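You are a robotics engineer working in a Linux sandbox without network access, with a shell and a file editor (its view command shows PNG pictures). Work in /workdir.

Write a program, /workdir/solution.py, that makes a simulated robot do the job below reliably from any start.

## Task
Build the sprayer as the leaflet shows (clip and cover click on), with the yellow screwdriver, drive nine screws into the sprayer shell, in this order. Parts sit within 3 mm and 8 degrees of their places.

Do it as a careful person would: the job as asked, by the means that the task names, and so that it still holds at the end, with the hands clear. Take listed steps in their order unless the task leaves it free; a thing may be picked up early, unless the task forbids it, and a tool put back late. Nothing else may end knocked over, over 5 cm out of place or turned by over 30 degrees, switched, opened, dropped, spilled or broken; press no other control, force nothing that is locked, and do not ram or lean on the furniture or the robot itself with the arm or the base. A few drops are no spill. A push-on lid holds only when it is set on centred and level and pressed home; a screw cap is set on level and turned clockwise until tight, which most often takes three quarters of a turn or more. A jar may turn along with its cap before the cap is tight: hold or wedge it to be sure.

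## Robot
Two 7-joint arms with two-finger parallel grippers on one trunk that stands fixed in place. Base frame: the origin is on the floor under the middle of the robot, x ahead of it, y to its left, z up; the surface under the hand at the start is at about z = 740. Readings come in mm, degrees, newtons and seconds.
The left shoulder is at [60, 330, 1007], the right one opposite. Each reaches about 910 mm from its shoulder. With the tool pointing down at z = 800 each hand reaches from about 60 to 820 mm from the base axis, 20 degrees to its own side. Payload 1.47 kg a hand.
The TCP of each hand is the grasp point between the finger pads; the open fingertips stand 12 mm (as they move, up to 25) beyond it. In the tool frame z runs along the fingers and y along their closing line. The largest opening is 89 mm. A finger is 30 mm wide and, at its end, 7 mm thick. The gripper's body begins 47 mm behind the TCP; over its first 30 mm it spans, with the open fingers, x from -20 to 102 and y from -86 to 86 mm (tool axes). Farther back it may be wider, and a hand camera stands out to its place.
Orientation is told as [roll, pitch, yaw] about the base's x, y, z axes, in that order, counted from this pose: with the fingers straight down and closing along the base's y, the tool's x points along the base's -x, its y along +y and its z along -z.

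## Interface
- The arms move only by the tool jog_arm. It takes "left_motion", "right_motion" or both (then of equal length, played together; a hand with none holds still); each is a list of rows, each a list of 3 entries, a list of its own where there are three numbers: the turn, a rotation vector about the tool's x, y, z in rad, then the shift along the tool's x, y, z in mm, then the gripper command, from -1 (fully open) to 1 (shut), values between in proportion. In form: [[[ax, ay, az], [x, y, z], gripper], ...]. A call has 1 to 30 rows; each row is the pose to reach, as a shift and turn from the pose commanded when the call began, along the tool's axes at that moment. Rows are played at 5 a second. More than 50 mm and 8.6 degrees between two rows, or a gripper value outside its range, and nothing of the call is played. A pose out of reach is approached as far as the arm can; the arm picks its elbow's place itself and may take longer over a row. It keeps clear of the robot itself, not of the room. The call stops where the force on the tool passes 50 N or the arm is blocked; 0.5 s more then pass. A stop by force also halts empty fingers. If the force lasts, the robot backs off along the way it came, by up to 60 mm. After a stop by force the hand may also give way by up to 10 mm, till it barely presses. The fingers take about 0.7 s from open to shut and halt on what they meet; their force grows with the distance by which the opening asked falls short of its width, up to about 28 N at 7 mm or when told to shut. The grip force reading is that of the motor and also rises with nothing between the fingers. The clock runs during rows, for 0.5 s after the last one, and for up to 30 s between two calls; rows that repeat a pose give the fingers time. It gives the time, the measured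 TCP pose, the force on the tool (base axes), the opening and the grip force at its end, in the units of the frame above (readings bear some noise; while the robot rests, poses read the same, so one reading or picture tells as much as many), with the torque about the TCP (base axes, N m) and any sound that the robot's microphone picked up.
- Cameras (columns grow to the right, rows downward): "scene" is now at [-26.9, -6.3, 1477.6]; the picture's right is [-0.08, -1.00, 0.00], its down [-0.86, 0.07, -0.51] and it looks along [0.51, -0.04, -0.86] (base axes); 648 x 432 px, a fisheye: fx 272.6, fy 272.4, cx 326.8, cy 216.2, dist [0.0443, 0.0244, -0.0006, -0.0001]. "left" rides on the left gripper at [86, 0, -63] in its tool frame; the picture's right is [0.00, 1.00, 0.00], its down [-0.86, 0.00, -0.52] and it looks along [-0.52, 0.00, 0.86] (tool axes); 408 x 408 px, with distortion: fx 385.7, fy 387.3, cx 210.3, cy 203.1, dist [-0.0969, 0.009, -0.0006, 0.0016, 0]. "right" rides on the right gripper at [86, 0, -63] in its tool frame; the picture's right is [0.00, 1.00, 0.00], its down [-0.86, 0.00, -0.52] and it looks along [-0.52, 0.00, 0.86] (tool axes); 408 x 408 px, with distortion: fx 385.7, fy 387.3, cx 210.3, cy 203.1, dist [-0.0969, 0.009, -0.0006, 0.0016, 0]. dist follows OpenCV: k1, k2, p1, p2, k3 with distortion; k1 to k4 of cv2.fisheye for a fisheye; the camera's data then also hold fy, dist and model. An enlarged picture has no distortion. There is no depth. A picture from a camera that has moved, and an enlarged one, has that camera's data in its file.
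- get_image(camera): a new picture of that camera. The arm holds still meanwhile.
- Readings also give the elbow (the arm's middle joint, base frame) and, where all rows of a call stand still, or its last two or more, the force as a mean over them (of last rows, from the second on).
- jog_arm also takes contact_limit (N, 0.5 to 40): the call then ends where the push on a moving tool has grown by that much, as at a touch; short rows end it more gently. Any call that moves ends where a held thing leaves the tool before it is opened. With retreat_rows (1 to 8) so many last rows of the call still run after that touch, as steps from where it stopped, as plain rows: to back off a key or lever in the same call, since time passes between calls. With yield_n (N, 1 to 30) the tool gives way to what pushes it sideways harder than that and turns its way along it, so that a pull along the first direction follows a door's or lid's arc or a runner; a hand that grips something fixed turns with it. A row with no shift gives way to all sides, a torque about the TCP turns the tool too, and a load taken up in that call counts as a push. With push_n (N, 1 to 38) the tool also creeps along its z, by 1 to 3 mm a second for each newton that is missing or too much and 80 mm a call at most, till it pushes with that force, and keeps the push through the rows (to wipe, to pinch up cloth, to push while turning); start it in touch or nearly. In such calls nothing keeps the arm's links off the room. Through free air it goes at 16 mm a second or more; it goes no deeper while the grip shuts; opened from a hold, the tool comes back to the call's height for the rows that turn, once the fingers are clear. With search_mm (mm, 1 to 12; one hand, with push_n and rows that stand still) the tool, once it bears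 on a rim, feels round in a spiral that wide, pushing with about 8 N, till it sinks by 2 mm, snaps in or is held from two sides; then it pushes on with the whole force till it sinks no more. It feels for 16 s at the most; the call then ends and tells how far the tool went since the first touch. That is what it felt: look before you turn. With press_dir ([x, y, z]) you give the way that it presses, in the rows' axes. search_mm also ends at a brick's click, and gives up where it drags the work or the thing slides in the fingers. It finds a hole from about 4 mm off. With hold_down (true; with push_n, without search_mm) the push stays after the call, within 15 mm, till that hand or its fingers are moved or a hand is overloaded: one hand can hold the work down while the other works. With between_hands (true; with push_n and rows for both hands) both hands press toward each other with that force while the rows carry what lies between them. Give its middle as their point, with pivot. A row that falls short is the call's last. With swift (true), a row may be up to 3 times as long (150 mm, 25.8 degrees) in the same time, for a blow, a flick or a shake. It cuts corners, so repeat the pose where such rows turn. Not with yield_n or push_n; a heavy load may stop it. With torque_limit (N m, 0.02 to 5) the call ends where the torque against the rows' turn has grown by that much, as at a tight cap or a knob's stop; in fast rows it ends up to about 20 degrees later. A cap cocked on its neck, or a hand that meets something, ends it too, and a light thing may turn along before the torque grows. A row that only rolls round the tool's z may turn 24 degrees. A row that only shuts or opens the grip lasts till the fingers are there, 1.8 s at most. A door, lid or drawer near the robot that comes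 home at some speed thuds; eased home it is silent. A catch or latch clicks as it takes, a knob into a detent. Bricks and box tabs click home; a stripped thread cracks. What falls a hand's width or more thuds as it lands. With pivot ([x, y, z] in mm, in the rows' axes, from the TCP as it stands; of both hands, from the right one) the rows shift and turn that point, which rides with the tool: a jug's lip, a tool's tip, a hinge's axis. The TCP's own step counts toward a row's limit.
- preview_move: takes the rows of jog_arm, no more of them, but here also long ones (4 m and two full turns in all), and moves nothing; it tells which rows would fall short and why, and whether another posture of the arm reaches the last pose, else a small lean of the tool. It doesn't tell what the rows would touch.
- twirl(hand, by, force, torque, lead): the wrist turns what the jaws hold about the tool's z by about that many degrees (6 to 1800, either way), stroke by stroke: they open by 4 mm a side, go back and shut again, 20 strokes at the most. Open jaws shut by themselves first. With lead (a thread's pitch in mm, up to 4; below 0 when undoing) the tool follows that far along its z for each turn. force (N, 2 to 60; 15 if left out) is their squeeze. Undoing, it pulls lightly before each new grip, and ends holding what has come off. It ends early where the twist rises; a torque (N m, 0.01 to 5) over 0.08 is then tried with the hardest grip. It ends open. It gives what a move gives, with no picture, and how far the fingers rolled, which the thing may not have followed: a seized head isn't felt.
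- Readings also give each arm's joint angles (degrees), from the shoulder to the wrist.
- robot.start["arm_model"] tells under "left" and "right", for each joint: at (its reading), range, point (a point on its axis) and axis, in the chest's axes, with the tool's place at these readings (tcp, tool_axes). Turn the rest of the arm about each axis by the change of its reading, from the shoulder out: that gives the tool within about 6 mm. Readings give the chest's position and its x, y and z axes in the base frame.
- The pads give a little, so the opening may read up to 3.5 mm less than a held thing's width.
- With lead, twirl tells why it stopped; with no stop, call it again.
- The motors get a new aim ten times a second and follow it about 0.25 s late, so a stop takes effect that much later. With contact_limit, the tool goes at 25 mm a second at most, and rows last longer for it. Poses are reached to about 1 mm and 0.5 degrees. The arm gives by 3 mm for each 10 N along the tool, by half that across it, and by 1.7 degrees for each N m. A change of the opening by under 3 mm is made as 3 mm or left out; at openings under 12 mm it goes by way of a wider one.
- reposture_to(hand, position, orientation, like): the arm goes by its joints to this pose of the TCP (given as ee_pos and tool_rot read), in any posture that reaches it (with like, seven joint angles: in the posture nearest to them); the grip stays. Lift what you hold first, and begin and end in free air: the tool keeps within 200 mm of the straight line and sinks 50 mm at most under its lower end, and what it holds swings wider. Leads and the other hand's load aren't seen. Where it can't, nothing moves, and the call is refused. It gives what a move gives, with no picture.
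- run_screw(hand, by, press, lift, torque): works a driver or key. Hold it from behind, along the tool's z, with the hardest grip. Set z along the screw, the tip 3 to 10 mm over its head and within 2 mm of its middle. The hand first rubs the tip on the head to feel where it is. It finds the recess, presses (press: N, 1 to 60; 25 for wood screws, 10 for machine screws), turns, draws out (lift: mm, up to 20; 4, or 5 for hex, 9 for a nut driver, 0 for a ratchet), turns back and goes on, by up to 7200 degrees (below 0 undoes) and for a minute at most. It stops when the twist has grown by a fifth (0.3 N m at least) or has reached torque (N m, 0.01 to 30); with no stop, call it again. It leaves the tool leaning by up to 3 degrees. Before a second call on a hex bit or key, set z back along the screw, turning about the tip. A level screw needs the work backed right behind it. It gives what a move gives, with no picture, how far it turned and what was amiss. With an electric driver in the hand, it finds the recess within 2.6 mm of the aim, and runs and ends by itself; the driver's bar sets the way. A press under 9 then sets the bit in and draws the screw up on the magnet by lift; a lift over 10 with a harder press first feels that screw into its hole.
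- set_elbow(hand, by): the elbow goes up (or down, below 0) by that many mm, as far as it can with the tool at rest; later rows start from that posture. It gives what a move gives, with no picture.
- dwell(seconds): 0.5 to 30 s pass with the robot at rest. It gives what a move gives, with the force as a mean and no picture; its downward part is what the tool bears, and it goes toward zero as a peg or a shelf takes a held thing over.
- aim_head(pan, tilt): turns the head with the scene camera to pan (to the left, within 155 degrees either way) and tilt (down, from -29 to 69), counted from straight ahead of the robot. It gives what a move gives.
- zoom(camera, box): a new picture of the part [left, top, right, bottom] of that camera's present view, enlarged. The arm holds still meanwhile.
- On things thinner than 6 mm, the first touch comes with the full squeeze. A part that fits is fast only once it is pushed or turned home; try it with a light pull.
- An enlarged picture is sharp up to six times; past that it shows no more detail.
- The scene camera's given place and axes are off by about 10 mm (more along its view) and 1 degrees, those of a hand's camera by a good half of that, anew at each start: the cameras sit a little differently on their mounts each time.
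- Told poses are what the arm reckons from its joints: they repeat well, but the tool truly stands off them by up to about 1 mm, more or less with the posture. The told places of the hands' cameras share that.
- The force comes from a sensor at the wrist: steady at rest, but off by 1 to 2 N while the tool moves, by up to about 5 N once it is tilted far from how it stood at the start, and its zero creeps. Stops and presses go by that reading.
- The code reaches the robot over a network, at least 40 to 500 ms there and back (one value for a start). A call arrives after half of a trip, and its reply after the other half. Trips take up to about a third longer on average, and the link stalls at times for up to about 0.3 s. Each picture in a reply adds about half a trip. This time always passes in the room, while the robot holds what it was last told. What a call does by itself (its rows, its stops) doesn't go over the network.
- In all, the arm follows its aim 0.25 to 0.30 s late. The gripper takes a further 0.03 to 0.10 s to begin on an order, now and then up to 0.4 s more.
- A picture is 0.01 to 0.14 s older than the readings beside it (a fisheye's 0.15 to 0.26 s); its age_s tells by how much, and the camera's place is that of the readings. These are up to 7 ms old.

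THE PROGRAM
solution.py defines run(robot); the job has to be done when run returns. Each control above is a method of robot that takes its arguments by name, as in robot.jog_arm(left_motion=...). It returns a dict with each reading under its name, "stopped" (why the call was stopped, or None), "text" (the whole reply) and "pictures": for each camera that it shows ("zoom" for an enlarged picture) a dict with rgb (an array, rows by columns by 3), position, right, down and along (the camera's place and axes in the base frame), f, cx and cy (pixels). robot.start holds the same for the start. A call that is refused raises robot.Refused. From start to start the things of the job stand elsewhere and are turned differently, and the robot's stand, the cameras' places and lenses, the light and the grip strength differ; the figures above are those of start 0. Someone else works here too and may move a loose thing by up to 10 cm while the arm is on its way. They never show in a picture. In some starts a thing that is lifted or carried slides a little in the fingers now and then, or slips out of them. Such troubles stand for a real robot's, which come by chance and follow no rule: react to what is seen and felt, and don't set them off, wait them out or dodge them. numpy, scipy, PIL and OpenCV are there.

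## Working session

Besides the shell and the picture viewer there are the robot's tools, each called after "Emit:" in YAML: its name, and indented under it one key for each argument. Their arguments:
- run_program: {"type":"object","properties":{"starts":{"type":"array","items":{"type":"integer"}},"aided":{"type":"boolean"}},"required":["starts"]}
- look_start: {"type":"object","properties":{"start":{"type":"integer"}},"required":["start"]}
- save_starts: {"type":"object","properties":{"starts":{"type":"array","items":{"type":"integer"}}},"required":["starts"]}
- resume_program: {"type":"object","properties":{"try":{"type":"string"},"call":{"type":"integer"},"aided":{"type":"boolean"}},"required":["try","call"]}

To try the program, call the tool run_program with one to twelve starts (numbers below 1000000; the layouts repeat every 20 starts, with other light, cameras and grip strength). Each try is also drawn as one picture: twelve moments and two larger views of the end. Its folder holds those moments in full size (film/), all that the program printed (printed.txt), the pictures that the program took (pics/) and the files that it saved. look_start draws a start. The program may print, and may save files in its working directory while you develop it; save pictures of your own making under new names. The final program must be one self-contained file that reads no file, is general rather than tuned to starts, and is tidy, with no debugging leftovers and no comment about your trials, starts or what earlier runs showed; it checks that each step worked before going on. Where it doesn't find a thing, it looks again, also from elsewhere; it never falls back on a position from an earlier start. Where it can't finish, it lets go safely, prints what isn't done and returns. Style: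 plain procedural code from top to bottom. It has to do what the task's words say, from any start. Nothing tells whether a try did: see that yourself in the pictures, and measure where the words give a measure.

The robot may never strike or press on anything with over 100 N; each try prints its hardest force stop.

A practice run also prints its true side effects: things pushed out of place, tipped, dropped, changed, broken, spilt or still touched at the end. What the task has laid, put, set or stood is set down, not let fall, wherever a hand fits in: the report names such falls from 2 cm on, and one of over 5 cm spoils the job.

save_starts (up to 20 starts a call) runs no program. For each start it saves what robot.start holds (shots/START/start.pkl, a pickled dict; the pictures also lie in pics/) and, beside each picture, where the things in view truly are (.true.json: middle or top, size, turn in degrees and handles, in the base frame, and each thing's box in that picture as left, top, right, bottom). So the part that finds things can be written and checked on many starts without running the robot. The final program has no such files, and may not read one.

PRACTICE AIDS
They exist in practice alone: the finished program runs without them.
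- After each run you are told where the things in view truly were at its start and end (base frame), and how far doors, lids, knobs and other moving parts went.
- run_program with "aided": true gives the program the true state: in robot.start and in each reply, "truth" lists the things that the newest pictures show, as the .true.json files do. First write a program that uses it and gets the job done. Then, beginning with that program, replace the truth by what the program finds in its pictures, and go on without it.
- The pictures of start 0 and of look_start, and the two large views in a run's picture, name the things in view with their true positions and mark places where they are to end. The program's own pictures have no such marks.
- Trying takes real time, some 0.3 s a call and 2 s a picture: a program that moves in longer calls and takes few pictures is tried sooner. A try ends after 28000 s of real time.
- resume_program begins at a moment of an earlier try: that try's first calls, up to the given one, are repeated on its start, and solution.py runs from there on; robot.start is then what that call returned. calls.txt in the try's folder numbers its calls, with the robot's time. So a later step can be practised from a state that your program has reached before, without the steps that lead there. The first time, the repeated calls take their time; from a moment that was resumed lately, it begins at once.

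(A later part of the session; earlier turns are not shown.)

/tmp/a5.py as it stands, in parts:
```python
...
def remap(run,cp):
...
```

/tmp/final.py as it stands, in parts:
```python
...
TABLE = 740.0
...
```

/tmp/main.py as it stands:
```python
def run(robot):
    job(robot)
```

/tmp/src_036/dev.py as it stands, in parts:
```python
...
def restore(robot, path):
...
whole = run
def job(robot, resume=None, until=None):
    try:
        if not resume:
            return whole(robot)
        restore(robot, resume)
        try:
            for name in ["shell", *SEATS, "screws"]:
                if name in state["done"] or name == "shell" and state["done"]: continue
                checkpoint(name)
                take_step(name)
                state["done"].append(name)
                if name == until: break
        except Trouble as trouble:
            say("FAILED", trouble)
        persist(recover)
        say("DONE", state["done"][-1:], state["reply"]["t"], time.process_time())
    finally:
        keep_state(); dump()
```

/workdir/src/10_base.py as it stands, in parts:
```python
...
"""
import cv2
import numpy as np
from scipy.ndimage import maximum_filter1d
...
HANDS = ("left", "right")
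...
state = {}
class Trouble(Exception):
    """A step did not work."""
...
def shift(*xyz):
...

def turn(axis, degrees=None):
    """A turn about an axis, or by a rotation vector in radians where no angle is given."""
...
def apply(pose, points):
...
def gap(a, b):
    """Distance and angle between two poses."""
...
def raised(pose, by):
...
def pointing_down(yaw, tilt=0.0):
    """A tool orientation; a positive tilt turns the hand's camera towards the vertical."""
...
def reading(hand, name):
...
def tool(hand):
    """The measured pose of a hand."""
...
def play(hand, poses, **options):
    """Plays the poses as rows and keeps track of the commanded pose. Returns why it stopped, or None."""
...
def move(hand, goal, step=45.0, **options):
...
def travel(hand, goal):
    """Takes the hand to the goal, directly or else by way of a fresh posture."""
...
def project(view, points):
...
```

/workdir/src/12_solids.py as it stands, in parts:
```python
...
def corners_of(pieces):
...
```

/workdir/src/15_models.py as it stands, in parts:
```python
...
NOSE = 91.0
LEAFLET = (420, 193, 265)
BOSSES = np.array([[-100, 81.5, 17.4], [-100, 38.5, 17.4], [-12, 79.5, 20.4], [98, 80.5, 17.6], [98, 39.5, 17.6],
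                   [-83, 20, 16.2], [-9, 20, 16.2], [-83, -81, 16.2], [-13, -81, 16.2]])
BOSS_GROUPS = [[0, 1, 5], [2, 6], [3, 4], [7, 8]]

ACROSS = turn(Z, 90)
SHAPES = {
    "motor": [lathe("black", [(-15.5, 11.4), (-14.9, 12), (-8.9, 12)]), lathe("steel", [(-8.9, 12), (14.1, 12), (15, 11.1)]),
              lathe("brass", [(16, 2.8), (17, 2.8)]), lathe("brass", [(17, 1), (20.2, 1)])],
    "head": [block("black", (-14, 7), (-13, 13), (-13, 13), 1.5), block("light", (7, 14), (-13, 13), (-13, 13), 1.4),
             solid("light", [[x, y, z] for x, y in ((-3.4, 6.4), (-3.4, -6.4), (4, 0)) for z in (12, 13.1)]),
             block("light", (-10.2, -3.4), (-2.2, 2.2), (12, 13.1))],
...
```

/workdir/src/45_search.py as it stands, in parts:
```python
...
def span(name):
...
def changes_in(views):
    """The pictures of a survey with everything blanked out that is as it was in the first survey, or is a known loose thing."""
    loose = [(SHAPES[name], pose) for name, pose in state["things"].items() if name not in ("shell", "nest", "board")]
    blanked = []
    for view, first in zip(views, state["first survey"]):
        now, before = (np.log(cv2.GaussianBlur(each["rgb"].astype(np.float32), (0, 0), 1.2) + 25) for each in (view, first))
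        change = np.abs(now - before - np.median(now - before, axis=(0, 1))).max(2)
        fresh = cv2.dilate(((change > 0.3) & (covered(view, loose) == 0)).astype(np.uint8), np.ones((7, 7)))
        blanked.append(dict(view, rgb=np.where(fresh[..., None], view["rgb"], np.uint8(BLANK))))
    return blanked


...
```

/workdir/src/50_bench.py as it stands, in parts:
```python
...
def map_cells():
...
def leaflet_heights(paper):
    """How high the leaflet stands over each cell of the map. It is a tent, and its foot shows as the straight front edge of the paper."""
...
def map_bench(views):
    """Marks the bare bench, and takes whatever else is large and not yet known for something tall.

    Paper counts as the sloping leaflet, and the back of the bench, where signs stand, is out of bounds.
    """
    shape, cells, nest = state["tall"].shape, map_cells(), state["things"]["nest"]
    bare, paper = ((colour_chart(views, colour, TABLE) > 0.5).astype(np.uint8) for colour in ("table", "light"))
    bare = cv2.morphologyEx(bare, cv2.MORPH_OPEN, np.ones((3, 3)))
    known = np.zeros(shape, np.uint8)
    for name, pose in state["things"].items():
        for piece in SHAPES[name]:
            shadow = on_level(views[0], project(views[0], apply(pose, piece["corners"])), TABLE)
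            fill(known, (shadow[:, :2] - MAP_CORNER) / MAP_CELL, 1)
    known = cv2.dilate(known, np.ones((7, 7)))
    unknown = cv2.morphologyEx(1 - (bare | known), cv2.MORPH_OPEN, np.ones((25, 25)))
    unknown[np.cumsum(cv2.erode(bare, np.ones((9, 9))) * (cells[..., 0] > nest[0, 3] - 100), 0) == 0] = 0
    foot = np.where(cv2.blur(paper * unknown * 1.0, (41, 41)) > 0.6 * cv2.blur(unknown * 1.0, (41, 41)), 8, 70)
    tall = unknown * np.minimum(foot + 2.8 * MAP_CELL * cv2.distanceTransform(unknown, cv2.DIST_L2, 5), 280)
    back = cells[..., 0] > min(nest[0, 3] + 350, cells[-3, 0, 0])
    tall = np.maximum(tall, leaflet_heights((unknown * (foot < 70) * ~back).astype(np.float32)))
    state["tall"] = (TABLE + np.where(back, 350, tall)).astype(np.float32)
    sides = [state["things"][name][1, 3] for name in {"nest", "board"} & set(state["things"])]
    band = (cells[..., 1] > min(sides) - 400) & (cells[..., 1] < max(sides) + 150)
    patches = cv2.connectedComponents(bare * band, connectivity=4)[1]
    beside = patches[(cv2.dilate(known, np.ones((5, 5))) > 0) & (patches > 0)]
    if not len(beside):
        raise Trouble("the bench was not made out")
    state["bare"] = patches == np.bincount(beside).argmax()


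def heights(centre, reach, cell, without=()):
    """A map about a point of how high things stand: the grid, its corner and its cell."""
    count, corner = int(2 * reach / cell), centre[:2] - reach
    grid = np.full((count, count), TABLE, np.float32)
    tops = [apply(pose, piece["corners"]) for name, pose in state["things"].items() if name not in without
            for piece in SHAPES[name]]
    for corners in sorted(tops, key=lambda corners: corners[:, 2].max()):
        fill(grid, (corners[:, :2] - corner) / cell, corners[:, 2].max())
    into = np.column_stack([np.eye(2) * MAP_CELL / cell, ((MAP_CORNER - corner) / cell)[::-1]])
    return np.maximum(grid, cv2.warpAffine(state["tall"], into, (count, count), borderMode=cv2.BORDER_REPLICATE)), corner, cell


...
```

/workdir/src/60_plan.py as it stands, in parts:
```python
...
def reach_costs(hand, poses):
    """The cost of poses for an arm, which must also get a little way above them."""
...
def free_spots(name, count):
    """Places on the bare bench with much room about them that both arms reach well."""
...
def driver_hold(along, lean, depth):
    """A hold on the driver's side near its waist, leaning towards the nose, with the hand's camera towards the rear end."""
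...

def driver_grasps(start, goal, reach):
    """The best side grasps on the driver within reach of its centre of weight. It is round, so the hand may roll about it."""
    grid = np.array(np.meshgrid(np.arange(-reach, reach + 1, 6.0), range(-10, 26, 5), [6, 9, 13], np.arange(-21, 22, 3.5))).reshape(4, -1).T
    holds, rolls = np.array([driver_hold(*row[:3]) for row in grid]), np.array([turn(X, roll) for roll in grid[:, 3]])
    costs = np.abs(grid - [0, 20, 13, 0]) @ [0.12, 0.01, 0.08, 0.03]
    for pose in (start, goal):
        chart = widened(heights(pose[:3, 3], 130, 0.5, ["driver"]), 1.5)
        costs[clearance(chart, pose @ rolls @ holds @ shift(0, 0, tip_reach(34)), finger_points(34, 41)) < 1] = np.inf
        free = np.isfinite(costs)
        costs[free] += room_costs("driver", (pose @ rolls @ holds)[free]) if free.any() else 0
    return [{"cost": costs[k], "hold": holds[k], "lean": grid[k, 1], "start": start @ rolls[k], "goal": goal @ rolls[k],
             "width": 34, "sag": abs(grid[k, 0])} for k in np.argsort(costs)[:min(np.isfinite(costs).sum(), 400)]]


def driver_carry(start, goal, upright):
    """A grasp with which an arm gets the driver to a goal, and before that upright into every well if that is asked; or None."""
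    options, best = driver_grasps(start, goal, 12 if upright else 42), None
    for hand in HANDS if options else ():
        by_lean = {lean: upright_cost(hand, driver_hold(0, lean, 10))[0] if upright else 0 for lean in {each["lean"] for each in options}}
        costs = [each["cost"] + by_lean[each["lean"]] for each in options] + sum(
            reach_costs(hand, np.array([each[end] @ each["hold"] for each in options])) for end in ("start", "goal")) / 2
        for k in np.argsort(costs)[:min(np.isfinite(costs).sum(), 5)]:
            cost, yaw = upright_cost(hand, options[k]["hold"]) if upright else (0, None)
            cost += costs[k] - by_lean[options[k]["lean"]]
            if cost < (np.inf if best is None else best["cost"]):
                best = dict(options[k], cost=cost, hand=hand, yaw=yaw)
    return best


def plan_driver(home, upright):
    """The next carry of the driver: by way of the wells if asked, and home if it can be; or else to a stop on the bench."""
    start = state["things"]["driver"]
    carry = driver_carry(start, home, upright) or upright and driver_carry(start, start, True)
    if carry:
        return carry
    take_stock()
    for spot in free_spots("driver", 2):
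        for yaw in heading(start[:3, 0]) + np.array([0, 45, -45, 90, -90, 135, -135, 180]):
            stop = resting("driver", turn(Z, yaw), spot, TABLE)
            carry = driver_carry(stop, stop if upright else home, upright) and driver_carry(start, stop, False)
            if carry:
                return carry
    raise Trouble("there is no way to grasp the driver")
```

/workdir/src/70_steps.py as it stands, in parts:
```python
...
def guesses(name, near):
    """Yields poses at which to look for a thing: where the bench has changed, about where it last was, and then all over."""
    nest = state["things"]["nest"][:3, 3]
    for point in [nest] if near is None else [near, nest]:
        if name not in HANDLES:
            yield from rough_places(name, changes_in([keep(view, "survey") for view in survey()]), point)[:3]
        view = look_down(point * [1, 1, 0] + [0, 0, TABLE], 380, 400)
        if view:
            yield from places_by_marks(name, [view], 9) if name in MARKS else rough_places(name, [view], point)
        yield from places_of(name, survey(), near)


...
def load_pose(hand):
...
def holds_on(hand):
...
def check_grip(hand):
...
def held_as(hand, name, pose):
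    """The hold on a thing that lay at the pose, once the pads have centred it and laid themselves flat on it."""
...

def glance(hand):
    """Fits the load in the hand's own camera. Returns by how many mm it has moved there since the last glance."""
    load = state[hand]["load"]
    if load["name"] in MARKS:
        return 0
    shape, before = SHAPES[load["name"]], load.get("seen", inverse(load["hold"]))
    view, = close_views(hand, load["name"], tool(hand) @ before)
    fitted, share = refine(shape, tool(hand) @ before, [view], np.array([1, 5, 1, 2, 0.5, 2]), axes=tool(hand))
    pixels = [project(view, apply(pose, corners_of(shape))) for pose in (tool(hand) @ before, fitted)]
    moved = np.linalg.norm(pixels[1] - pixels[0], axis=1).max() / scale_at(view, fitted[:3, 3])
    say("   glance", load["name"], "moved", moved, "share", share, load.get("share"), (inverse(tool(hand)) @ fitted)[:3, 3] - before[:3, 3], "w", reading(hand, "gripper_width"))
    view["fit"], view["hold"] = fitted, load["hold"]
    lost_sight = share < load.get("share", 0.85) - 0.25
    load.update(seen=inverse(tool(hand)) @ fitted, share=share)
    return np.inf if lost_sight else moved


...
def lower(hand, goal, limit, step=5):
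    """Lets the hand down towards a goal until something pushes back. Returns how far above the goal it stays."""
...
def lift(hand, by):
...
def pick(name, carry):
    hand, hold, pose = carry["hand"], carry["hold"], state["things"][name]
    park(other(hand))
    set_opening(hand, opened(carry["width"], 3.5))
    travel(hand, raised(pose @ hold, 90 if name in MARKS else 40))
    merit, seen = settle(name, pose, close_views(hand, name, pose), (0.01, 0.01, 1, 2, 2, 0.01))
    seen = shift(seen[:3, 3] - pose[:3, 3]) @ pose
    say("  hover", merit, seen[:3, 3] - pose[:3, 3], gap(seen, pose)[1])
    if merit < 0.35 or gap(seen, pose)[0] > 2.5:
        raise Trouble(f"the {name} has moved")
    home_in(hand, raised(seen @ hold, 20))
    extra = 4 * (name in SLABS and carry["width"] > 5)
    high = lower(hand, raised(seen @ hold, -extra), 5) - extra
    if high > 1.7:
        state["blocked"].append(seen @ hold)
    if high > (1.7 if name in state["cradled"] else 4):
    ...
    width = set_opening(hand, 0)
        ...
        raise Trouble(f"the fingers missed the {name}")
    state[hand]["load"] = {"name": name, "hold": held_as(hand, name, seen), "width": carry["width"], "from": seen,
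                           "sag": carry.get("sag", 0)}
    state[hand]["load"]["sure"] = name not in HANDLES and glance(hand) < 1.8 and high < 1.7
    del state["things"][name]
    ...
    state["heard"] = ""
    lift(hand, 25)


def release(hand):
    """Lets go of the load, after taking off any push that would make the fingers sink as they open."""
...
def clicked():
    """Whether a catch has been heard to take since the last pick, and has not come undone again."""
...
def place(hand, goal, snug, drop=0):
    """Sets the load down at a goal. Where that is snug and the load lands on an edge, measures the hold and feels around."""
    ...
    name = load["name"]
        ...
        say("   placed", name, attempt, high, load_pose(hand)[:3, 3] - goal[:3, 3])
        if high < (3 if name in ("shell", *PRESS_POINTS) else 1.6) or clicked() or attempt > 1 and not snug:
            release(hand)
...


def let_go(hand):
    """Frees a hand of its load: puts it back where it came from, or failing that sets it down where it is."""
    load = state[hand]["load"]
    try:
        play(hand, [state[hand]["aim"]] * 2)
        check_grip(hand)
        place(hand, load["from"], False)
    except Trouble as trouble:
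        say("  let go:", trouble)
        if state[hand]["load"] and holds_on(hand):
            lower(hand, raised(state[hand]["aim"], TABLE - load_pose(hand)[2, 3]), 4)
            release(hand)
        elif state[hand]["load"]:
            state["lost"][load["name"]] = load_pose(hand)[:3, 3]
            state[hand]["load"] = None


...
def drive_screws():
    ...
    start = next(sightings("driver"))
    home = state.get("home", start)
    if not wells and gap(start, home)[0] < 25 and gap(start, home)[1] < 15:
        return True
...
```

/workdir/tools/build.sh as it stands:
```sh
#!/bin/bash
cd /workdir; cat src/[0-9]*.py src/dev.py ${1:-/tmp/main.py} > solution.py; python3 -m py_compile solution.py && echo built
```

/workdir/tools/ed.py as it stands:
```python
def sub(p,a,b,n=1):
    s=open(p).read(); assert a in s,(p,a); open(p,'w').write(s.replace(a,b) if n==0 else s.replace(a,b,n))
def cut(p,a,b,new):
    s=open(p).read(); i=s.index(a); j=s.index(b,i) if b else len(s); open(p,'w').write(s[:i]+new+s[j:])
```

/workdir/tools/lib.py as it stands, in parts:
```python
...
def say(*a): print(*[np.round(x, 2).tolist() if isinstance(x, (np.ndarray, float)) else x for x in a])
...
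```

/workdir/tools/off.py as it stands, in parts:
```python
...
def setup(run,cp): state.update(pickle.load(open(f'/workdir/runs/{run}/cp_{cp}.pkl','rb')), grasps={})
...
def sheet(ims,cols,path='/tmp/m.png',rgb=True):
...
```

View /tmp/m.png

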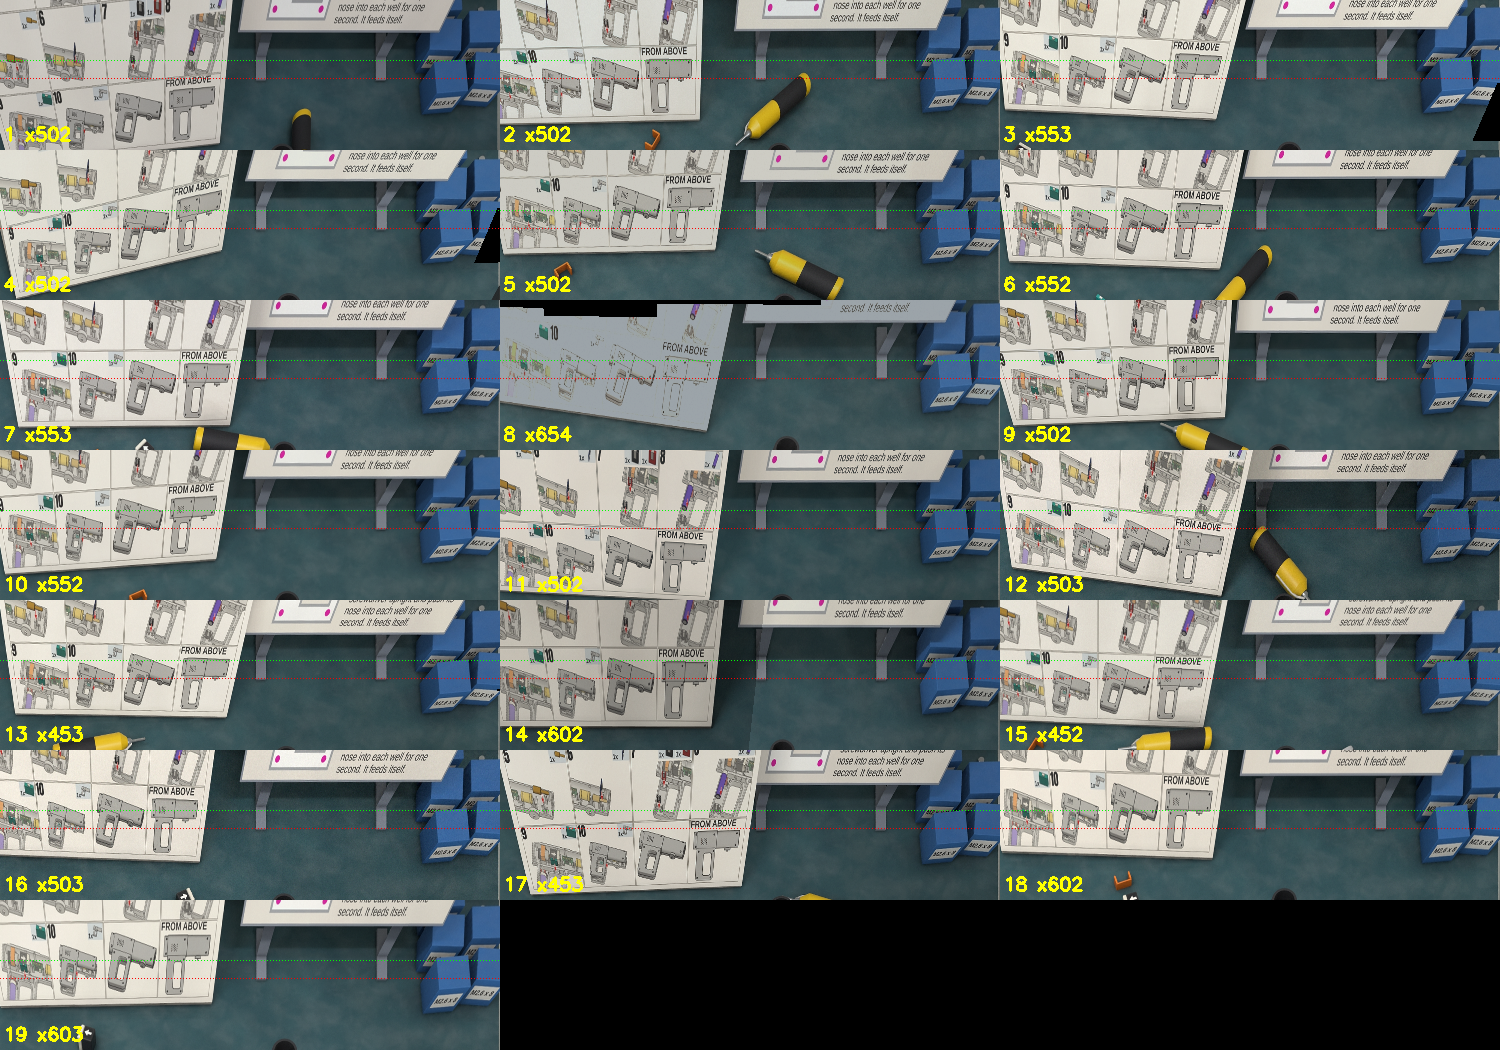

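```bash
cd /workdir; cat > /tmp/a.py <<'E'
exec(open('/workdir/tools/off.py').read())
import glob
runs={}
for d in sorted(glob.glob('/workdir/runs/0[456]*_start*')):
    if os.path.exists(d+'/cp_screws.pkl'): runs[int(d.split('start')[1])%20]=d.split('/')[-1]
ims=[]
for k in sorted(runs):
    state.clear(); setup(runs[k],'screws')
    nest=state['things']['nest'][:3,3]
    xs=nest[0]+np.arange(400,-400,-4.5); ys=nest[1]+np.arange(850,-850,-4.5)
    pts=np.dstack([*np.meshgrid(xs,ys,indexing='ij'),np.full((len(xs),len(ys)),TABLE)])
    ortho=np.zeros(pts.shape,np.uint8)
    for v in state['first survey']:
        px=project(v,pts).astype(np.float32); o=cv2.remap(v['rgb'],px[...,0],px[...,1],cv2.INTER_LINEAR); m=cv2.erode((o.sum(2)>0).astype(np.uint8),np.ones((3,3)))>0; ortho[m]=o[m]
    c=map_cells()[state['bare']>0]
    print(k,np.round(c.min(0)-nest[:2]),np.round(c.max(0)-nest[:2]))
    hull=cv2.convexHull(np.column_stack([(850-(c[:,1]-nest[1]))/4.5,(400-(c[:,0]-nest[0]))/4.5]).astype(np.int32))
    cv2.polylines(ortho,[hull],True,(255,0,0))
    cv2.putText(ortho,'%d'%k,(3,170),0,0.6,(255,255,0),2)
    ims.append(ortho)
sheet(ims,4)
E
python /tmp/a.py | paste - - - -; grep -n "def colour_spots" -A28 src/45_search.py; grep -n "def survey" -A16 src/*.py; grep -n "def places_by_marks" -A22 src/*.py | cut -d- -f2-
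```

```text
1 [-224. -400.] [482. 424.]	2 [-227. -399.] [483. 455.]	3 [-225. -398.] [485. 472.]	4 [-225. -400.] [483. 476.]
5 [-225. -398.] [483. 428.]	6 [-225. -399.] [483. 431.]	7 [-225. -398.] [485. 446.]	8 [-226. -398.] [394. 454.]
9 [-227. -398.] [481. 424.]	10 [-227. -399.] [483. 469.]	11 [-227. -399.] [485. 431.]	12 [-225. -399.] [483. 455.]
13 [-225. -399.] [483. 411.]	14 [-226. -399.] [446. 423.]	15 [-225. -398.] [483. 442.]	16 [-225. -398.] [485. 426.]
17 [-225. -399.] [481. 427.]	18 [-226. -399.] [446. 415.]	19 [-225. -400.] [445. 454.]	
134:def colour_spots(name, views):
135-    """The places on the bench where the colours of a thing gather unaccounted for, strongest first, each with a view of it."""
136-    spots = []
137-    colours = {piece["colour"] for piece in SHAPES[name]}
138-    colours = colours - {"brass"} if name in ("motor", "head", "black", "holder") else colours - {"light", "black"}
139-    for view in views:
140-        size = np.array(view["rgb"].shape[1::-1])
141-        width = span(name) * scale_at(view, on_level(view, size / 2, TABLE)) / 4
142-        strength = np.inf
143-        for colour in {"green"} if name == "green" else colours:
144-            like = likeness(view["rgb"], colour) * (1 if colour in GREYS else 1 - accounted_for(view, colour))
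145-            like = cv2.resize(like, None, fx=0.25, fy=0.25, interpolation=cv2.INTER_AREA)
146-            if colour not in GREYS:
147-                like -= cv2.morphologyEx(like, cv2.MORPH_OPEN, np.ones((int(1.1 * width),) * 2), borderType=cv2.BORDER_REPLICATE)
148-            strength = np.minimum(strength, cv2.GaussianBlur(like, (0, 0), width / 4) * (4 if colour in GREYS else 1))
149-        for row, column in zip(*np.nonzero((strength == cv2.dilate(strength, np.ones((7, 7)))) & (strength > 0.03))):
150-            pixel = 4 * np.array([column, row]) + 1.5
151-            inset = ramp(min(*pixel, *(size - pixel)), 0, 4 * width)
152-            spots.append((strength[row, column] * inset, on_level(view, pixel, TABLE + 12), view))
153-    chosen = []
154-    for _, point, view in ranked(spots):
155-        if all(np.linalg.norm(point - kept) > 0.5 * span(name) for kept, _ in chosen):
156-            chosen.append((point, view))
157-    return chosen
src/30_calibrate.py:79:def survey():
src/30_calibrate.py-80-    """Enlarged pictures of the whole bench from the head."""
src/30_calibrate.py-81-    for hand in HANDS:
src/30_calibrate.py-82-        park(hand)
src/30_calibrate.py-83-    return [look("scene", np.array([x, y, TABLE]), 380) for x in (440, 750) for y in (-560, -280, 0, 280, 560)]
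src/30_calibrate.py-84-
src/30_calibrate.py-85-
src/30_calibrate.py-86-def places_by_marks(name, views, tolerance):
src/30_calibrate.py-87-    """Where the pattern of the shell's or the cover's screw holes shows in pictures from one place."""
src/30_calibrate.py-88-    level = TABLE + (SHELL_MIDDLE if name == "shell" else 13.5)
src/30_calibrate.py-89-    height = level + MARKS[name][:, 2].mean()
src/30_calibrate.py-90-    points = [on_level(view, pixel, height) for view in views
src/30_calibrate.py-91-              for pixel in find_marks(name, view, on_level(view, np.array(view["rgb"].shape[1::-1]) / 2, height))]
src/30_calibrate.py-92-    score, pose, _ = match_pattern(np.reshape(points, (-1, 3)), MARKS[name], tolerance)
src/30_calibrate.py-93-    say("found", name, score)
src/30_calibrate.py-94-    return [raised(pose, level)] if score > (5.2 if name == "shell" else 4.2) else []
src/30_calibrate.py-95-
src/30_calibrate.py:86:def places_by_marks(name, views, tolerance):
87-    """Where the pattern of the shell's or the cover's screw holes shows in pictures from one place."""
88-    level = TABLE + (SHELL_MIDDLE if name == "shell" else 13.5)
89-    height = level + MARKS[name][:, 2].mean()
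90-    points = [on_level(view, pixel, height) for view in views
91-              for pixel in find_marks(name, view, on_level(view, np.array(view["rgb"].shape[1::-1]) / 2, height))]
92-    score, pose, _ = match_pattern(np.reshape(points, (-1, 3)), MARKS[name], tolerance)
93-    say("found", name, score)
94-    return [raised(pose, level)] if score > (5.2 if name == "shell" else 4.2) else []
95-
96-
97-def find_shell():
98-    for tolerance in (2.5, 3.5, 5):
99-        for pose in places_by_marks("shell", survey(), tolerance):
100-            return pose
101-    raise Trouble("the shell was not found")
102-
103-
104-def levelled(pose):
105-    """The nearest pose that is level at the height of a shell in its nest."""
106-    return shift(pose[0, 3], pose[1, 3], TABLE + SHELL_MIDDLE) @ turn(Z, heading(pose[:3, 0]))
107-
108-
```

View /tmp/m.png

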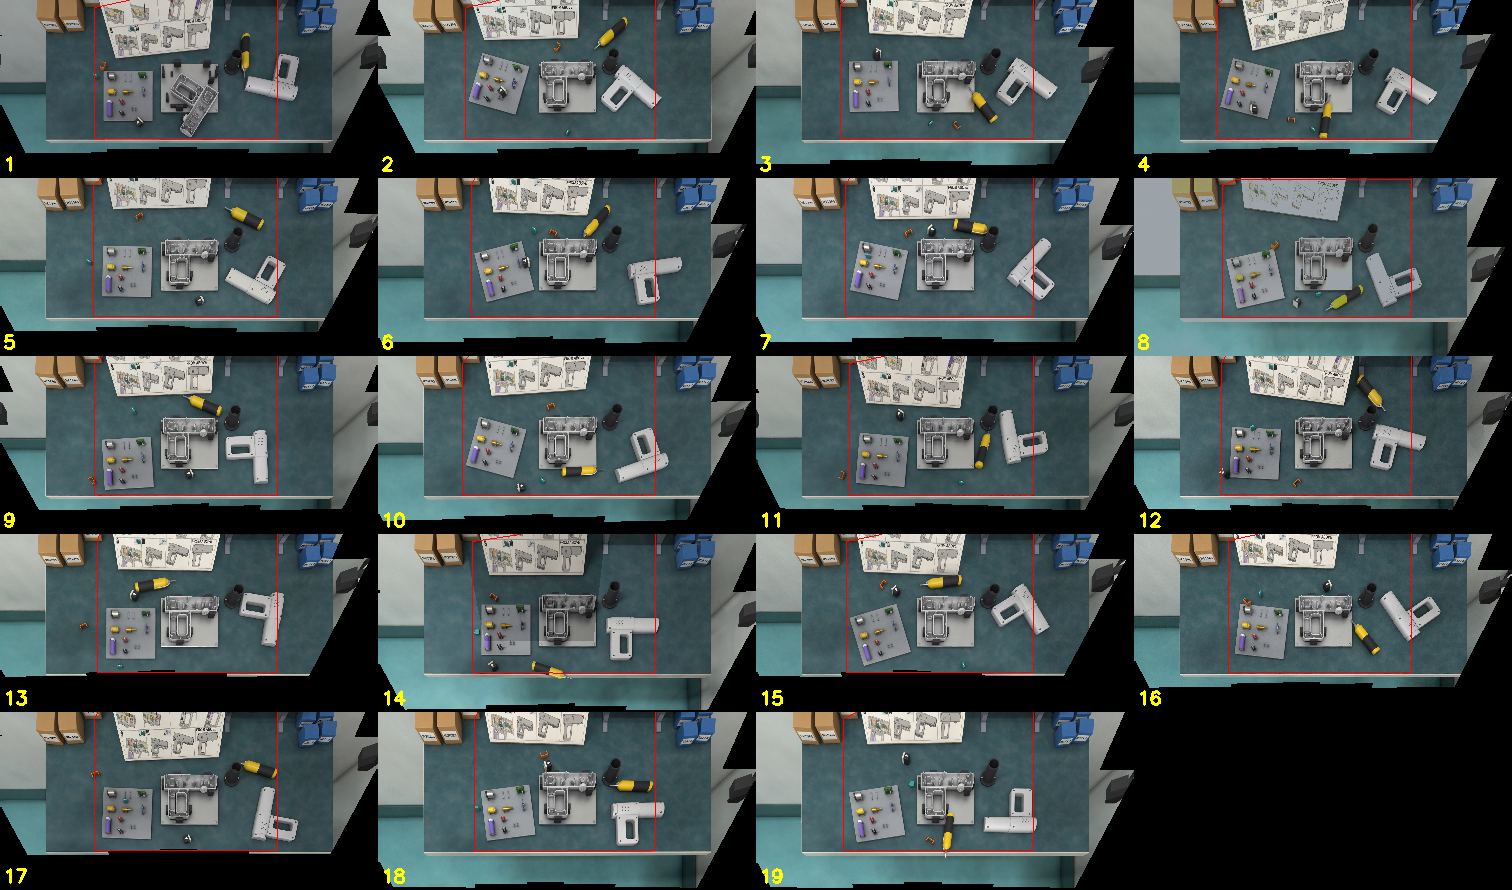

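```bash
cd /workdir; mkdir -p tools/src_063; cp src/* tools/src_063/; python - <<'E'
exec(open('/workdir/tools/ed.py').read())
p='src/15_models.py'
sub(p,'''LEAFLET = (420, 193, 265)
''','''LEAFLET = (420, 193, 265)

# From the middle of the nest: the corners of the bench, and how far back the lower edge of the leaning sign hangs over it.
BENCH = np.array([[-255, -600], [400, 600]])
SIGN = 320

''')
p='src/50_bench.py'
sub(p,'''    Paper counts as the sloping leaflet, and the back of the bench, where signs stand, is out of bounds.
''','''    Paper counts as the sloping leaflet, and the back of the bench, behind the foot of the sign, is out of bounds.
''')
sub(p,'''    back = cells[..., 0] > min(nest[0, 3] + 350, cells[-3, 0, 0])
    tall = np.maximum(tall, leaflet_heights((unknown * (foot < 70) * ~back).astype(np.float32)))
''','''    behind = cells[..., 0] - nest[0, 3] - SIGN
    back = behind > min(30, behind[-3, 0])
    tall = np.max([tall, leaflet_heights((unknown * (foot < 70) * ~back).astype(np.float32)), (behind > 0) * (70 + 3 * behind)], axis=0)
''')
sub(p,'''def heights(centre, reach, cell, without=()):''','''def on_bench(point):
    """The nearest point that is over the bench."""
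    return np.append(np.clip(point[:2], *BENCH + state["things"]["nest"][:2, 3]), point[2])


def drawn_out(name, pose):
    """The shift towards the robot that gets a thing out from under the sign."""
    return shift(min(0, state["things"]["nest"][0, 3] + SIGN - 12 - apply(pose, corners_of(SHAPES[name]))[:, 0].max()), 0, 0)


def heights(centre, reach, cell, without=()):''')
p='src/45_search.py'
sub(p,'''        if all(np.linalg.norm(point - kept) > 0.5 * span(name) for kept, _ in chosen):''','''        if (on_bench(point) == point).all() and all(np.linalg.norm(point - kept) > 0.5 * span(name) for kept, _ in chosen):''')
p='src/60_plan.py'
sub(p,'''def driver_grasps(start, goal, reach):
    """The best side grasps on the driver within reach of its centre of weight. It is round, so the hand may roll about it."""
    grid = np.array(np.meshgrid(np.arange(-reach, reach + 1, 6.0), range(-10, 26, 5), [6, 9, 13], np.arange(-21, 22, 3.5))).reshape(4, -1).T
    holds, rolls = np.array([driver_hold(*row[:3]) for row in grid]), np.array([turn(X, roll) for roll in grid[:, 3]])
    costs = np.abs(grid - [0, 20, 13, 0]) @ [0.12, 0.01, 0.08, 0.03]
''','''def driver_grasps(start, goal, upright):
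    """The best side grasps on the driver about its centre of weight. It is round, so the hand may roll about it.

    Where it is only to be carried, the grasp may be farther out, and with the hand's camera towards the nose.
    """
    reach, least_lean, yaws = (12, -10, [0]) if upright else (42, -25, [0, 180])
    grid = np.meshgrid(np.arange(-reach, reach + 1, 6.0), range(least_lean, 26, 5), [6, 9, 13], np.arange(-21, 22, 3.5), yaws)
    grid = np.reshape(grid, (5, -1)).T
    holds, rolls = np.array([driver_hold(*row[:3]) @ turn(Z, row[4]) for row in grid]), np.array([turn(X, roll) for roll in grid[:, 3]])
    costs = np.abs(grid - [0, 20 * upright, 13, 0, 0]) @ [0.12, 0.01, 0.08, 0.03, 0]
''')
sub(p,'driver_grasps(start, goal, 12 if upright else 42), None','driver_grasps(start, goal, upright), None')
sub(p,'upright and driver_carry(start, start, True)','upright and driver_carry(start, drawn_out("driver", start) @ start, True)')
p='src/70_steps.py'
sub(p,'''    for point in [nest] if near is None else [near, nest]:''','''    for point in [nest] if near is None else [on_bench(near), nest]:''')
sub(p,'''    glance(hand)
    return trust * slid
''','''    glance(hand)
    if name == "driver" and max(share, load["share"]) < 0.5:
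        load["from"] = None
        raise Trouble("the driver has swung round between the fingers")
    return trust * slid
''')
sub(p,'''    state[hand]["load"] = {"name": name, "hold": held_as(hand, name, seen), "width": carry["width"], "from": seen,
                           "sag": carry.get("sag", 0)}
''','''    out = drawn_out(name, seen)
    state[hand]["load"] = {"name": name, "hold": held_as(hand, name, seen), "width": carry["width"], "from": out @ seen,
                           "sag": carry.get("sag", 0)}
''')
sub(p,'''    lift(hand, 25)
''','''    lift(hand, 25)
    if out[0, 3] and move(hand, out @ state[hand]["aim"], contact_limit=8):
        raise Trouble(f"the {name} does not come out from under the sign")
''')
sub(p,'or clicked() or attempt > 1 and not snug:','or clicked() or attempt > 1 and high < 20 and not snug:')
sub(p,'''def let_go(hand):
    """Frees a hand of its load: puts it back where it came from, or failing that sets it down where it is."""
    load = state[hand]["load"]
    try:
        play(hand, [state[hand]["aim"]] * 2)
        check_grip(hand)
        place(hand, load["from"], False)
    except Trouble as trouble:
        say("  let go:", trouble)
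        if state[hand]["load"] and holds_on(hand):
            lower(hand, raised(state[hand]["aim"], TABLE - load_pose(hand)[2, 3]), 4)
            release(hand)
        elif state[hand]["load"]:
            state["lost"][load["name"]] = load_pose(hand)[:3, 3]
            state[hand]["load"] = None
''','''def over_open_bench(hand):
    """Takes a hand, pointing down, so high over a free spot that its load hangs clear however it is held."""
    name = state[hand]["load"]["name"]
    for spot in free_spots(name, 1):
        poses = np.array([shift(*spot, TABLE + 40 + 0.8 * span(name)) @ pointing_down(yaw) for yaw in range(0, 360, 30)])
        travel(hand, poses[reach_costs(hand, poses).argmin()])


def let_go(hand):
    """Frees a hand of its load: puts it back where it came from, or failing that lets it down on the bench until it touches."""
    load = state[hand]["load"]
    play(hand, [state[hand]["aim"]] * 2)
    if holds_on(hand) and load["from"] is not None:
        with suppress(Trouble):
            place(hand, load["from"], False)
    if state[hand]["load"] and holds_on(hand):
        with suppress(Trouble):
            over_open_bench(hand)
    say("  let go:", bool(state[hand]["load"]), state[hand]["load"] and holds_on(hand))
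    if state[hand]["load"] and holds_on(hand):
        lower(hand, raised(state[hand]["aim"], TABLE + 10 - tool(hand)[2, 3]), 4)
        release(hand)
    elif state[hand]["load"]:
        state["lost"][load["name"]] = load_pose(hand)[:3, 3]
        state[hand]["load"] = None
''')
sub(p,'''    home = state.get("home", start)
    if not wells and gap(start, home)[0] < 25 and gap(start, home)[1] < 15:''','''    home = state.get("home", drawn_out("driver", start) @ start)
    if not wells and gap(start, home)[0] < 25 and gap(start, home)[1] < 15:''')
p='src/10_base.py'
sub(p,'''import cv2
import numpy''','''from contextlib import suppress

import cv2
import numpy''')
E
grep -n "colour_spots(" src/*.py; cat tools/lib.py | head -20; sed -n 1,72p src/12_solids.py
```

```text
src/45_search.py:134:def colour_spots(name, views):
src/50_bench.py:249:    spots = [(point, view) for point, view in colour_spots(name, views) if height_at(chart, point) < TABLE + 25][:30]
src/70_steps.py:146:    spots = [(point, view) for point, view in colour_spots(name, views)
import sys,glob,pickle
sys.path.insert(0,'/workdir/tools')
from vis import *
for _f in sorted(glob.glob('/workdir/src/[0-9]*.py')): exec(compile(open(_f).read(),_f,'exec'))
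np.set_printoptions(precision=2,suppress=True,linewidth=170)
def ortho(view, frame, u0, u1, v0, v1, w, ppm=12, grid=5):
    """top-down resample in a frame at height w; u to the right, v up"""
    us=u0+(np.arange(int((u1-u0)*ppm))+.5)/ppm; vs=v1-(np.arange(int((v1-v0)*ppm))+.5)/ppm
    U,V=np.meshgrid(us,vs); px=project(view,apply(frame,np.stack([U,V,np.full_like(U,w)],-1))).astype(np.float32)
    im=cv2.remap(view['rgb'],px[...,0],px[...,1],cv2.INTER_CUBIC)
    if grid:
        for u in np.arange(np.ceil(u0),u1):
            x=int((u-u0)*ppm); big=u%grid==0
            cv2.line(im,(x,0),(x,10 if big else 4),(255,255,0),1)
            if u%(2*grid)==0: cv2.putText(im,'%d'%u,(x-10,24),0,0.4,(255,255,0),1,cv2.LINE_AA)
        for v in np.arange(np.ceil(v0),v1):
            y=int((v1-v)*ppm); big=v%grid==0
            cv2.line(im,(0,y),(10 if big else 4,y),(255,255,0),1)
            if v%(2*grid)==0: cv2.putText(im,'%d'%v,(12,y+4),0,0.4,(255,255,0),1,cv2.LINE_AA)
    return im


# ---------------------------------------------------------------- convex solids

def solid(colour, corners):
    """A convex piece: its corners, its planes, and points along its edges with the two faces that meet there."""
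    corners = np.array(corners, float)
    hull = ConvexHull(corners)
    rim = []
    for face, (ends, adjacent) in enumerate(zip(hull.simplices, hull.neighbors)):
        for k, neighbour in enumerate(adjacent):
            first, second = hull.equations[[face, neighbour], :3]
            if face < neighbour and first @ second < 0.9999:
                a, b = corners[np.delete(ends, k)]
                length = np.linalg.norm(b - a)
                count = int(round(length / 1.5))
                rim += [[a + (b - a) * (j + 0.5) / count, (b - a) / length, first, second] for j in range(count)]
    return {"colour": colour, "corners": corners[hull.vertices], "rim": np.array(rim).reshape(-1, 4, 3),
            "planes": np.unique(hull.equations.round(4), axis=0)}


def block(colour, xs, ys, zs, bevel=0.0):
    signs = np.array([[a, b, c] for a in (-1, 1) for b in (-1, 1) for c in (-1, 1)])
    low, high = np.sort([xs, ys, zs]).T
    return solid(colour, np.vstack([(low + high) / 2 + signs * ((high - low) / 2 - bevel * (1 - axis)) for axis in np.eye(3)]))


def lathe(colour, profile, pose=np.eye(4)):
    """A round piece about the x axis, from pairs of place and radius."""
    angles = np.linspace(0, 2 * np.pi, 32 if max(r for _, r in profile) > 5 else 12, endpoint=False)
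    return solid(colour, apply(pose, [[x, r * np.cos(a), r * np.sin(a)] for x, r in profile for a in angles]))


def arch(colour, xs, middle, half_width, floor, height):
    """A vault along x with full shoulders."""
    angles = np.linspace(0.01, np.pi - 0.01, 21)
    across, up = np.sign(np.cos(angles)) * np.abs(np.cos(angles)) ** 0.6, np.sin(angles) ** 0.6
    return solid(colour, [[x, middle + half_width * a, floor + height * b] for x in xs for a, b in [(1, 0), (-1, 0), *zip(across, up)]])


def ribs(rows, pose, floor, colour="light"):
    """Blocks on a floor, from rows of x from, x to, y from, y to, top."""
    return [solid(colour, apply(pose, [[x, y, z] for x in row[:2] for y in row[2:4] for z in (floor, row[4])])) for row in rows]


def posts(x, inner, outer, top):
    """Rows for the four posts of a cradle."""
    return [(a * x - 1.5, a * x + 1.5, b * inner, b * outer, top) for a in (-1, 1) for b in (-1, 1)]


def corners_of(pieces):
    return np.vstack([piece["corners"] for piece in pieces])


def cast(bodies, eye, rays):
    """Where rays from the eye first meet one of the (pieces, pose) bodies: multiple of the ray, colour, normal.

    Only the first body keeps its colours.
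    """
    depth, colour, normal = np.full(len(rays), np.inf), np.full(len(rays), "", "U8"), np.zeros((len(rays), 3))
    for index, (pieces, pose) in enumerate(bodies):
        origin, local = apply(inverse(pose), eye), rays @ pose[:3, :3]
        for piece in pieces:
            planes = piece["planes"]
            facing = local @ planes[:, :3].T + 1e-12
            reach = -(planes[:, :3] @ origin + planes[:, 3]) / facing
            entry = np.where(facing < 0, reach, -np.inf)
            near = entry.max(1)
            hit = (near < np.where(facing > 0, reach, np.inf).min(1)) & (near < depth) & (near > 0)
            depth[hit], colour[hit] = near[hit], "other" if index else piece["colour"]
            normal[hit] = planes[entry[hit].argmax(1), :3] @ pose[:3, :3].T
    return depth, colour, normal
```

```bash
cd /workdir; python - <<'E'
exec(open('/workdir/tools/ed.py').read())
p='src/dev.py'
sub(p,'def job(robot, resume=None, until=None):','''def sync(robot):
    state["reply"] = robot.start
    for hand in HANDS:
        state[hand].update(aim=tool(hand), grip=float(np.clip(1 - reading(hand, "gripper_width") / 44.4, -1, 1)), load=None)
    if "first survey" in state:
        tall = state["tall"]; behind = map_cells()[..., 0] - state["things"]["nest"][0, 3] - SIGN
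        state["tall"] = np.maximum(tall, TABLE + (behind > 0) * np.minimum(70 + 3 * behind, 350)).astype(np.float32)
def job(robot, resume=None, until=None, fix=None):''')
sub(p,'''        restore(robot, resume)
''','''        restore(robot, resume)
        if fix: sync(robot); fix()
''')
E
cat > /tmp/main2.py <<'E'
def run(robot):
    if robot.start["t"] > 800:
        job(robot, '/workdir/runs/064_start502/cp_screws.pkl', fix=lambda: None)
    else:
        def fix():
            state["things"].pop("clip"); state["lost"]["clip"] = np.array([489., 74, 800])
        job(robot, '/workdir/runs/064_start509/cp_clip.pkl', until="clip", fix=fix)
E
tools/build.sh /tmp/main2.py; sed -n 668,676p runs/063_start502/calls.txt
```

```text
built
668 929.6 s jog_arm
669 933.0 s jog_arm
670 933.1 s zoom
671 934.0 s jog_arm
672 938.5 s jog_arm
673 941.9 s jog_arm
674 941.9 s zoom
675 943.9 s jog_arm
676 943.9 s zoom
```

Emit:
resume_program:
  try: "063_start509"
  call: 219

```text
start 509: the program ran to its end; ended at 728 s after 202 calls; force stops 0; side effects: none; picture: runs/065_start509/film.png
truly, at the start (base frame, mm): pump motor middle [493.0, 348.0, 760.0], turned -97.0 degrees; pump head middle [366.0, 0.0, 753.0], turned -64.0 degrees; green circuit board middle [499.0, 212.0, 763.0], turned -86.0 degrees; line filter middle [426.0, 343.0, 758.0], turned -97.0 degrees; brass jet middle [430.0, 273.0, 755.0], turned 94.0 degrees; blue lamp board middle [434.0, 204.0, 761.0], turned -86.0 degrees; red contact middle [381.0, 295.0, 762.0], turned -86.0 degrees; black contact middle [331.0, 291.0, 762.0], turned -86.0 degrees; sprayer cell middle [351.0, 349.0, 757.0], turned -86.0 degrees; teal micro switch middle [648.0, 247.0, 750.0], turned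 -145.0 degrees; orange motor clip middle [339.0, 432.0, 746.0], turned -60.0 degrees; sprayer cover middle [439.0, -255.0, 753.0], turned -178.0 degrees; yellow screwdriver middle [674.0, -54.0, 757.0], turned -23.0 degrees; sprayer shell middle [503.0, 0.0, 771.0], turned -90.0 degrees; grey parts board middle [419.0, 275.0, 749.0], turned -86.0 degrees
truly, at the end (base frame, mm): pump motor middle [564.0, 77.0, 778.0], turned -67.0 degrees; pump head middle [563.0, 42.0, 778.0], turned -90.0 degrees; green circuit board middle [499.0, 212.0, 763.0], turned -86.0 degrees; line filter middle [426.0, 343.0, 758.0], turned -65.0 degrees; brass jet middle [430.0, 273.0, 755.0], turned 93.0 degrees; blue lamp board middle [434.0, 204.0, 761.0], turned -86.0 degrees; red contact middle [381.0, 295.0, 762.0], turned -86.0 degrees; black contact middle [331.0, 291.0, 762.0], turned -86.0 degrees; sprayer cell middle [351.0, 349.0, 757.0], turned -86.0 degrees; teal micro switch middle [648.0, 247.0, 750.0], turned -145.0 degrees; orange motor clip middle [489.0, 74.0, 775.0], turned 135.0 degrees; sprayer cover middle [439.0, -255.0, 753.0], turned -178.0 degrees; yellow screwdriver middle [674.0, -54.0, 757.0], turned -23.0 degrees; sprayer shell middle [504.0, 0.0, 771.0], turned -90.0 degrees; grey parts board middle [419.0, 275.0, 749.0], turned -86.0 degrees
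```

Emit:
resume_program:
  try: "063_start502"
  call: 672

```text
start 502: the program ran to its end; ended at 1327 s after 222 calls; force stops 0; side effects: none; picture: runs/066_start502/film.png
truly, at the start (base frame, mm): pump motor middle [619.0, 350.0, 760.0], turned -112.0 degrees; pump head middle [479.0, 284.0, 759.0], turned -44.0 degrees; green circuit board middle [579.0, 220.0, 763.0], turned -106.0 degrees; line filter middle [555.0, 369.0, 758.0], turned -112.0 degrees; brass jet middle [535.0, 301.0, 755.0], turned 74.0 degrees; blue lamp board middle [516.0, 234.0, 761.0], turned -106.0 degrees; red contact middle [496.0, 338.0, 762.0], turned -106.0 degrees; black contact middle [448.0, 352.0, 762.0], turned -106.0 degrees; sprayer cell middle [487.0, 399.0, 757.0], turned -106.0 degrees; orange motor clip middle [686.0, 45.0, 746.0], turned -121.0 degrees; sprayer cover middle [461.0, -274.0, 753.0], turned -131.0 degrees; yellow screwdriver middle [727.0, -186.0, 757.0], turned 41.0 degrees; sprayer shell middle [503.0, 0.0, 771.0], turned -90.0 degrees; grey parts board middle [526.0, 306.0, 749.0], turned -106.0 degrees; leaflet middle [822.0, 164.0, 873.0], turned -89.0 degrees
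truly, at the end (base frame, mm): pump motor middle [563.0, 76.0, 778.0], turned -75.0 degrees; pump head middle [562.0, 41.0, 778.0], turned -90.0 degrees; green circuit board middle [560.0, 2.0, 777.0], turned -90.0 degrees; line filter middle [562.0, -39.0, 778.0], turned -75.0 degrees; brass jet middle [562.0, -83.0, 778.0], turned -29.0 degrees; blue lamp board middle [562.0, -90.0, 781.0], turned -90.0 degrees; red contact middle [508.0, 75.0, 777.0], turned -90.0 degrees; black contact middle [437.0, 76.0, 777.0], turned -90.0 degrees; sprayer cell middle [473.0, 76.0, 780.0], turned -90.0 degrees; orange motor clip middle [563.0, 77.0, 784.0], turned -89.0 degrees; sprayer cover middle [503.0, 0.0, 791.0], turned -90.0 degrees; yellow screwdriver middle [745.0, -187.0, 757.0], turned 35.0 degrees; sprayer shell middle [503.0, 0.0, 771.0], turned -90.0 degrees; grey parts board middle [526.0, 306.0, 749.0], turned -106.0 degrees
```

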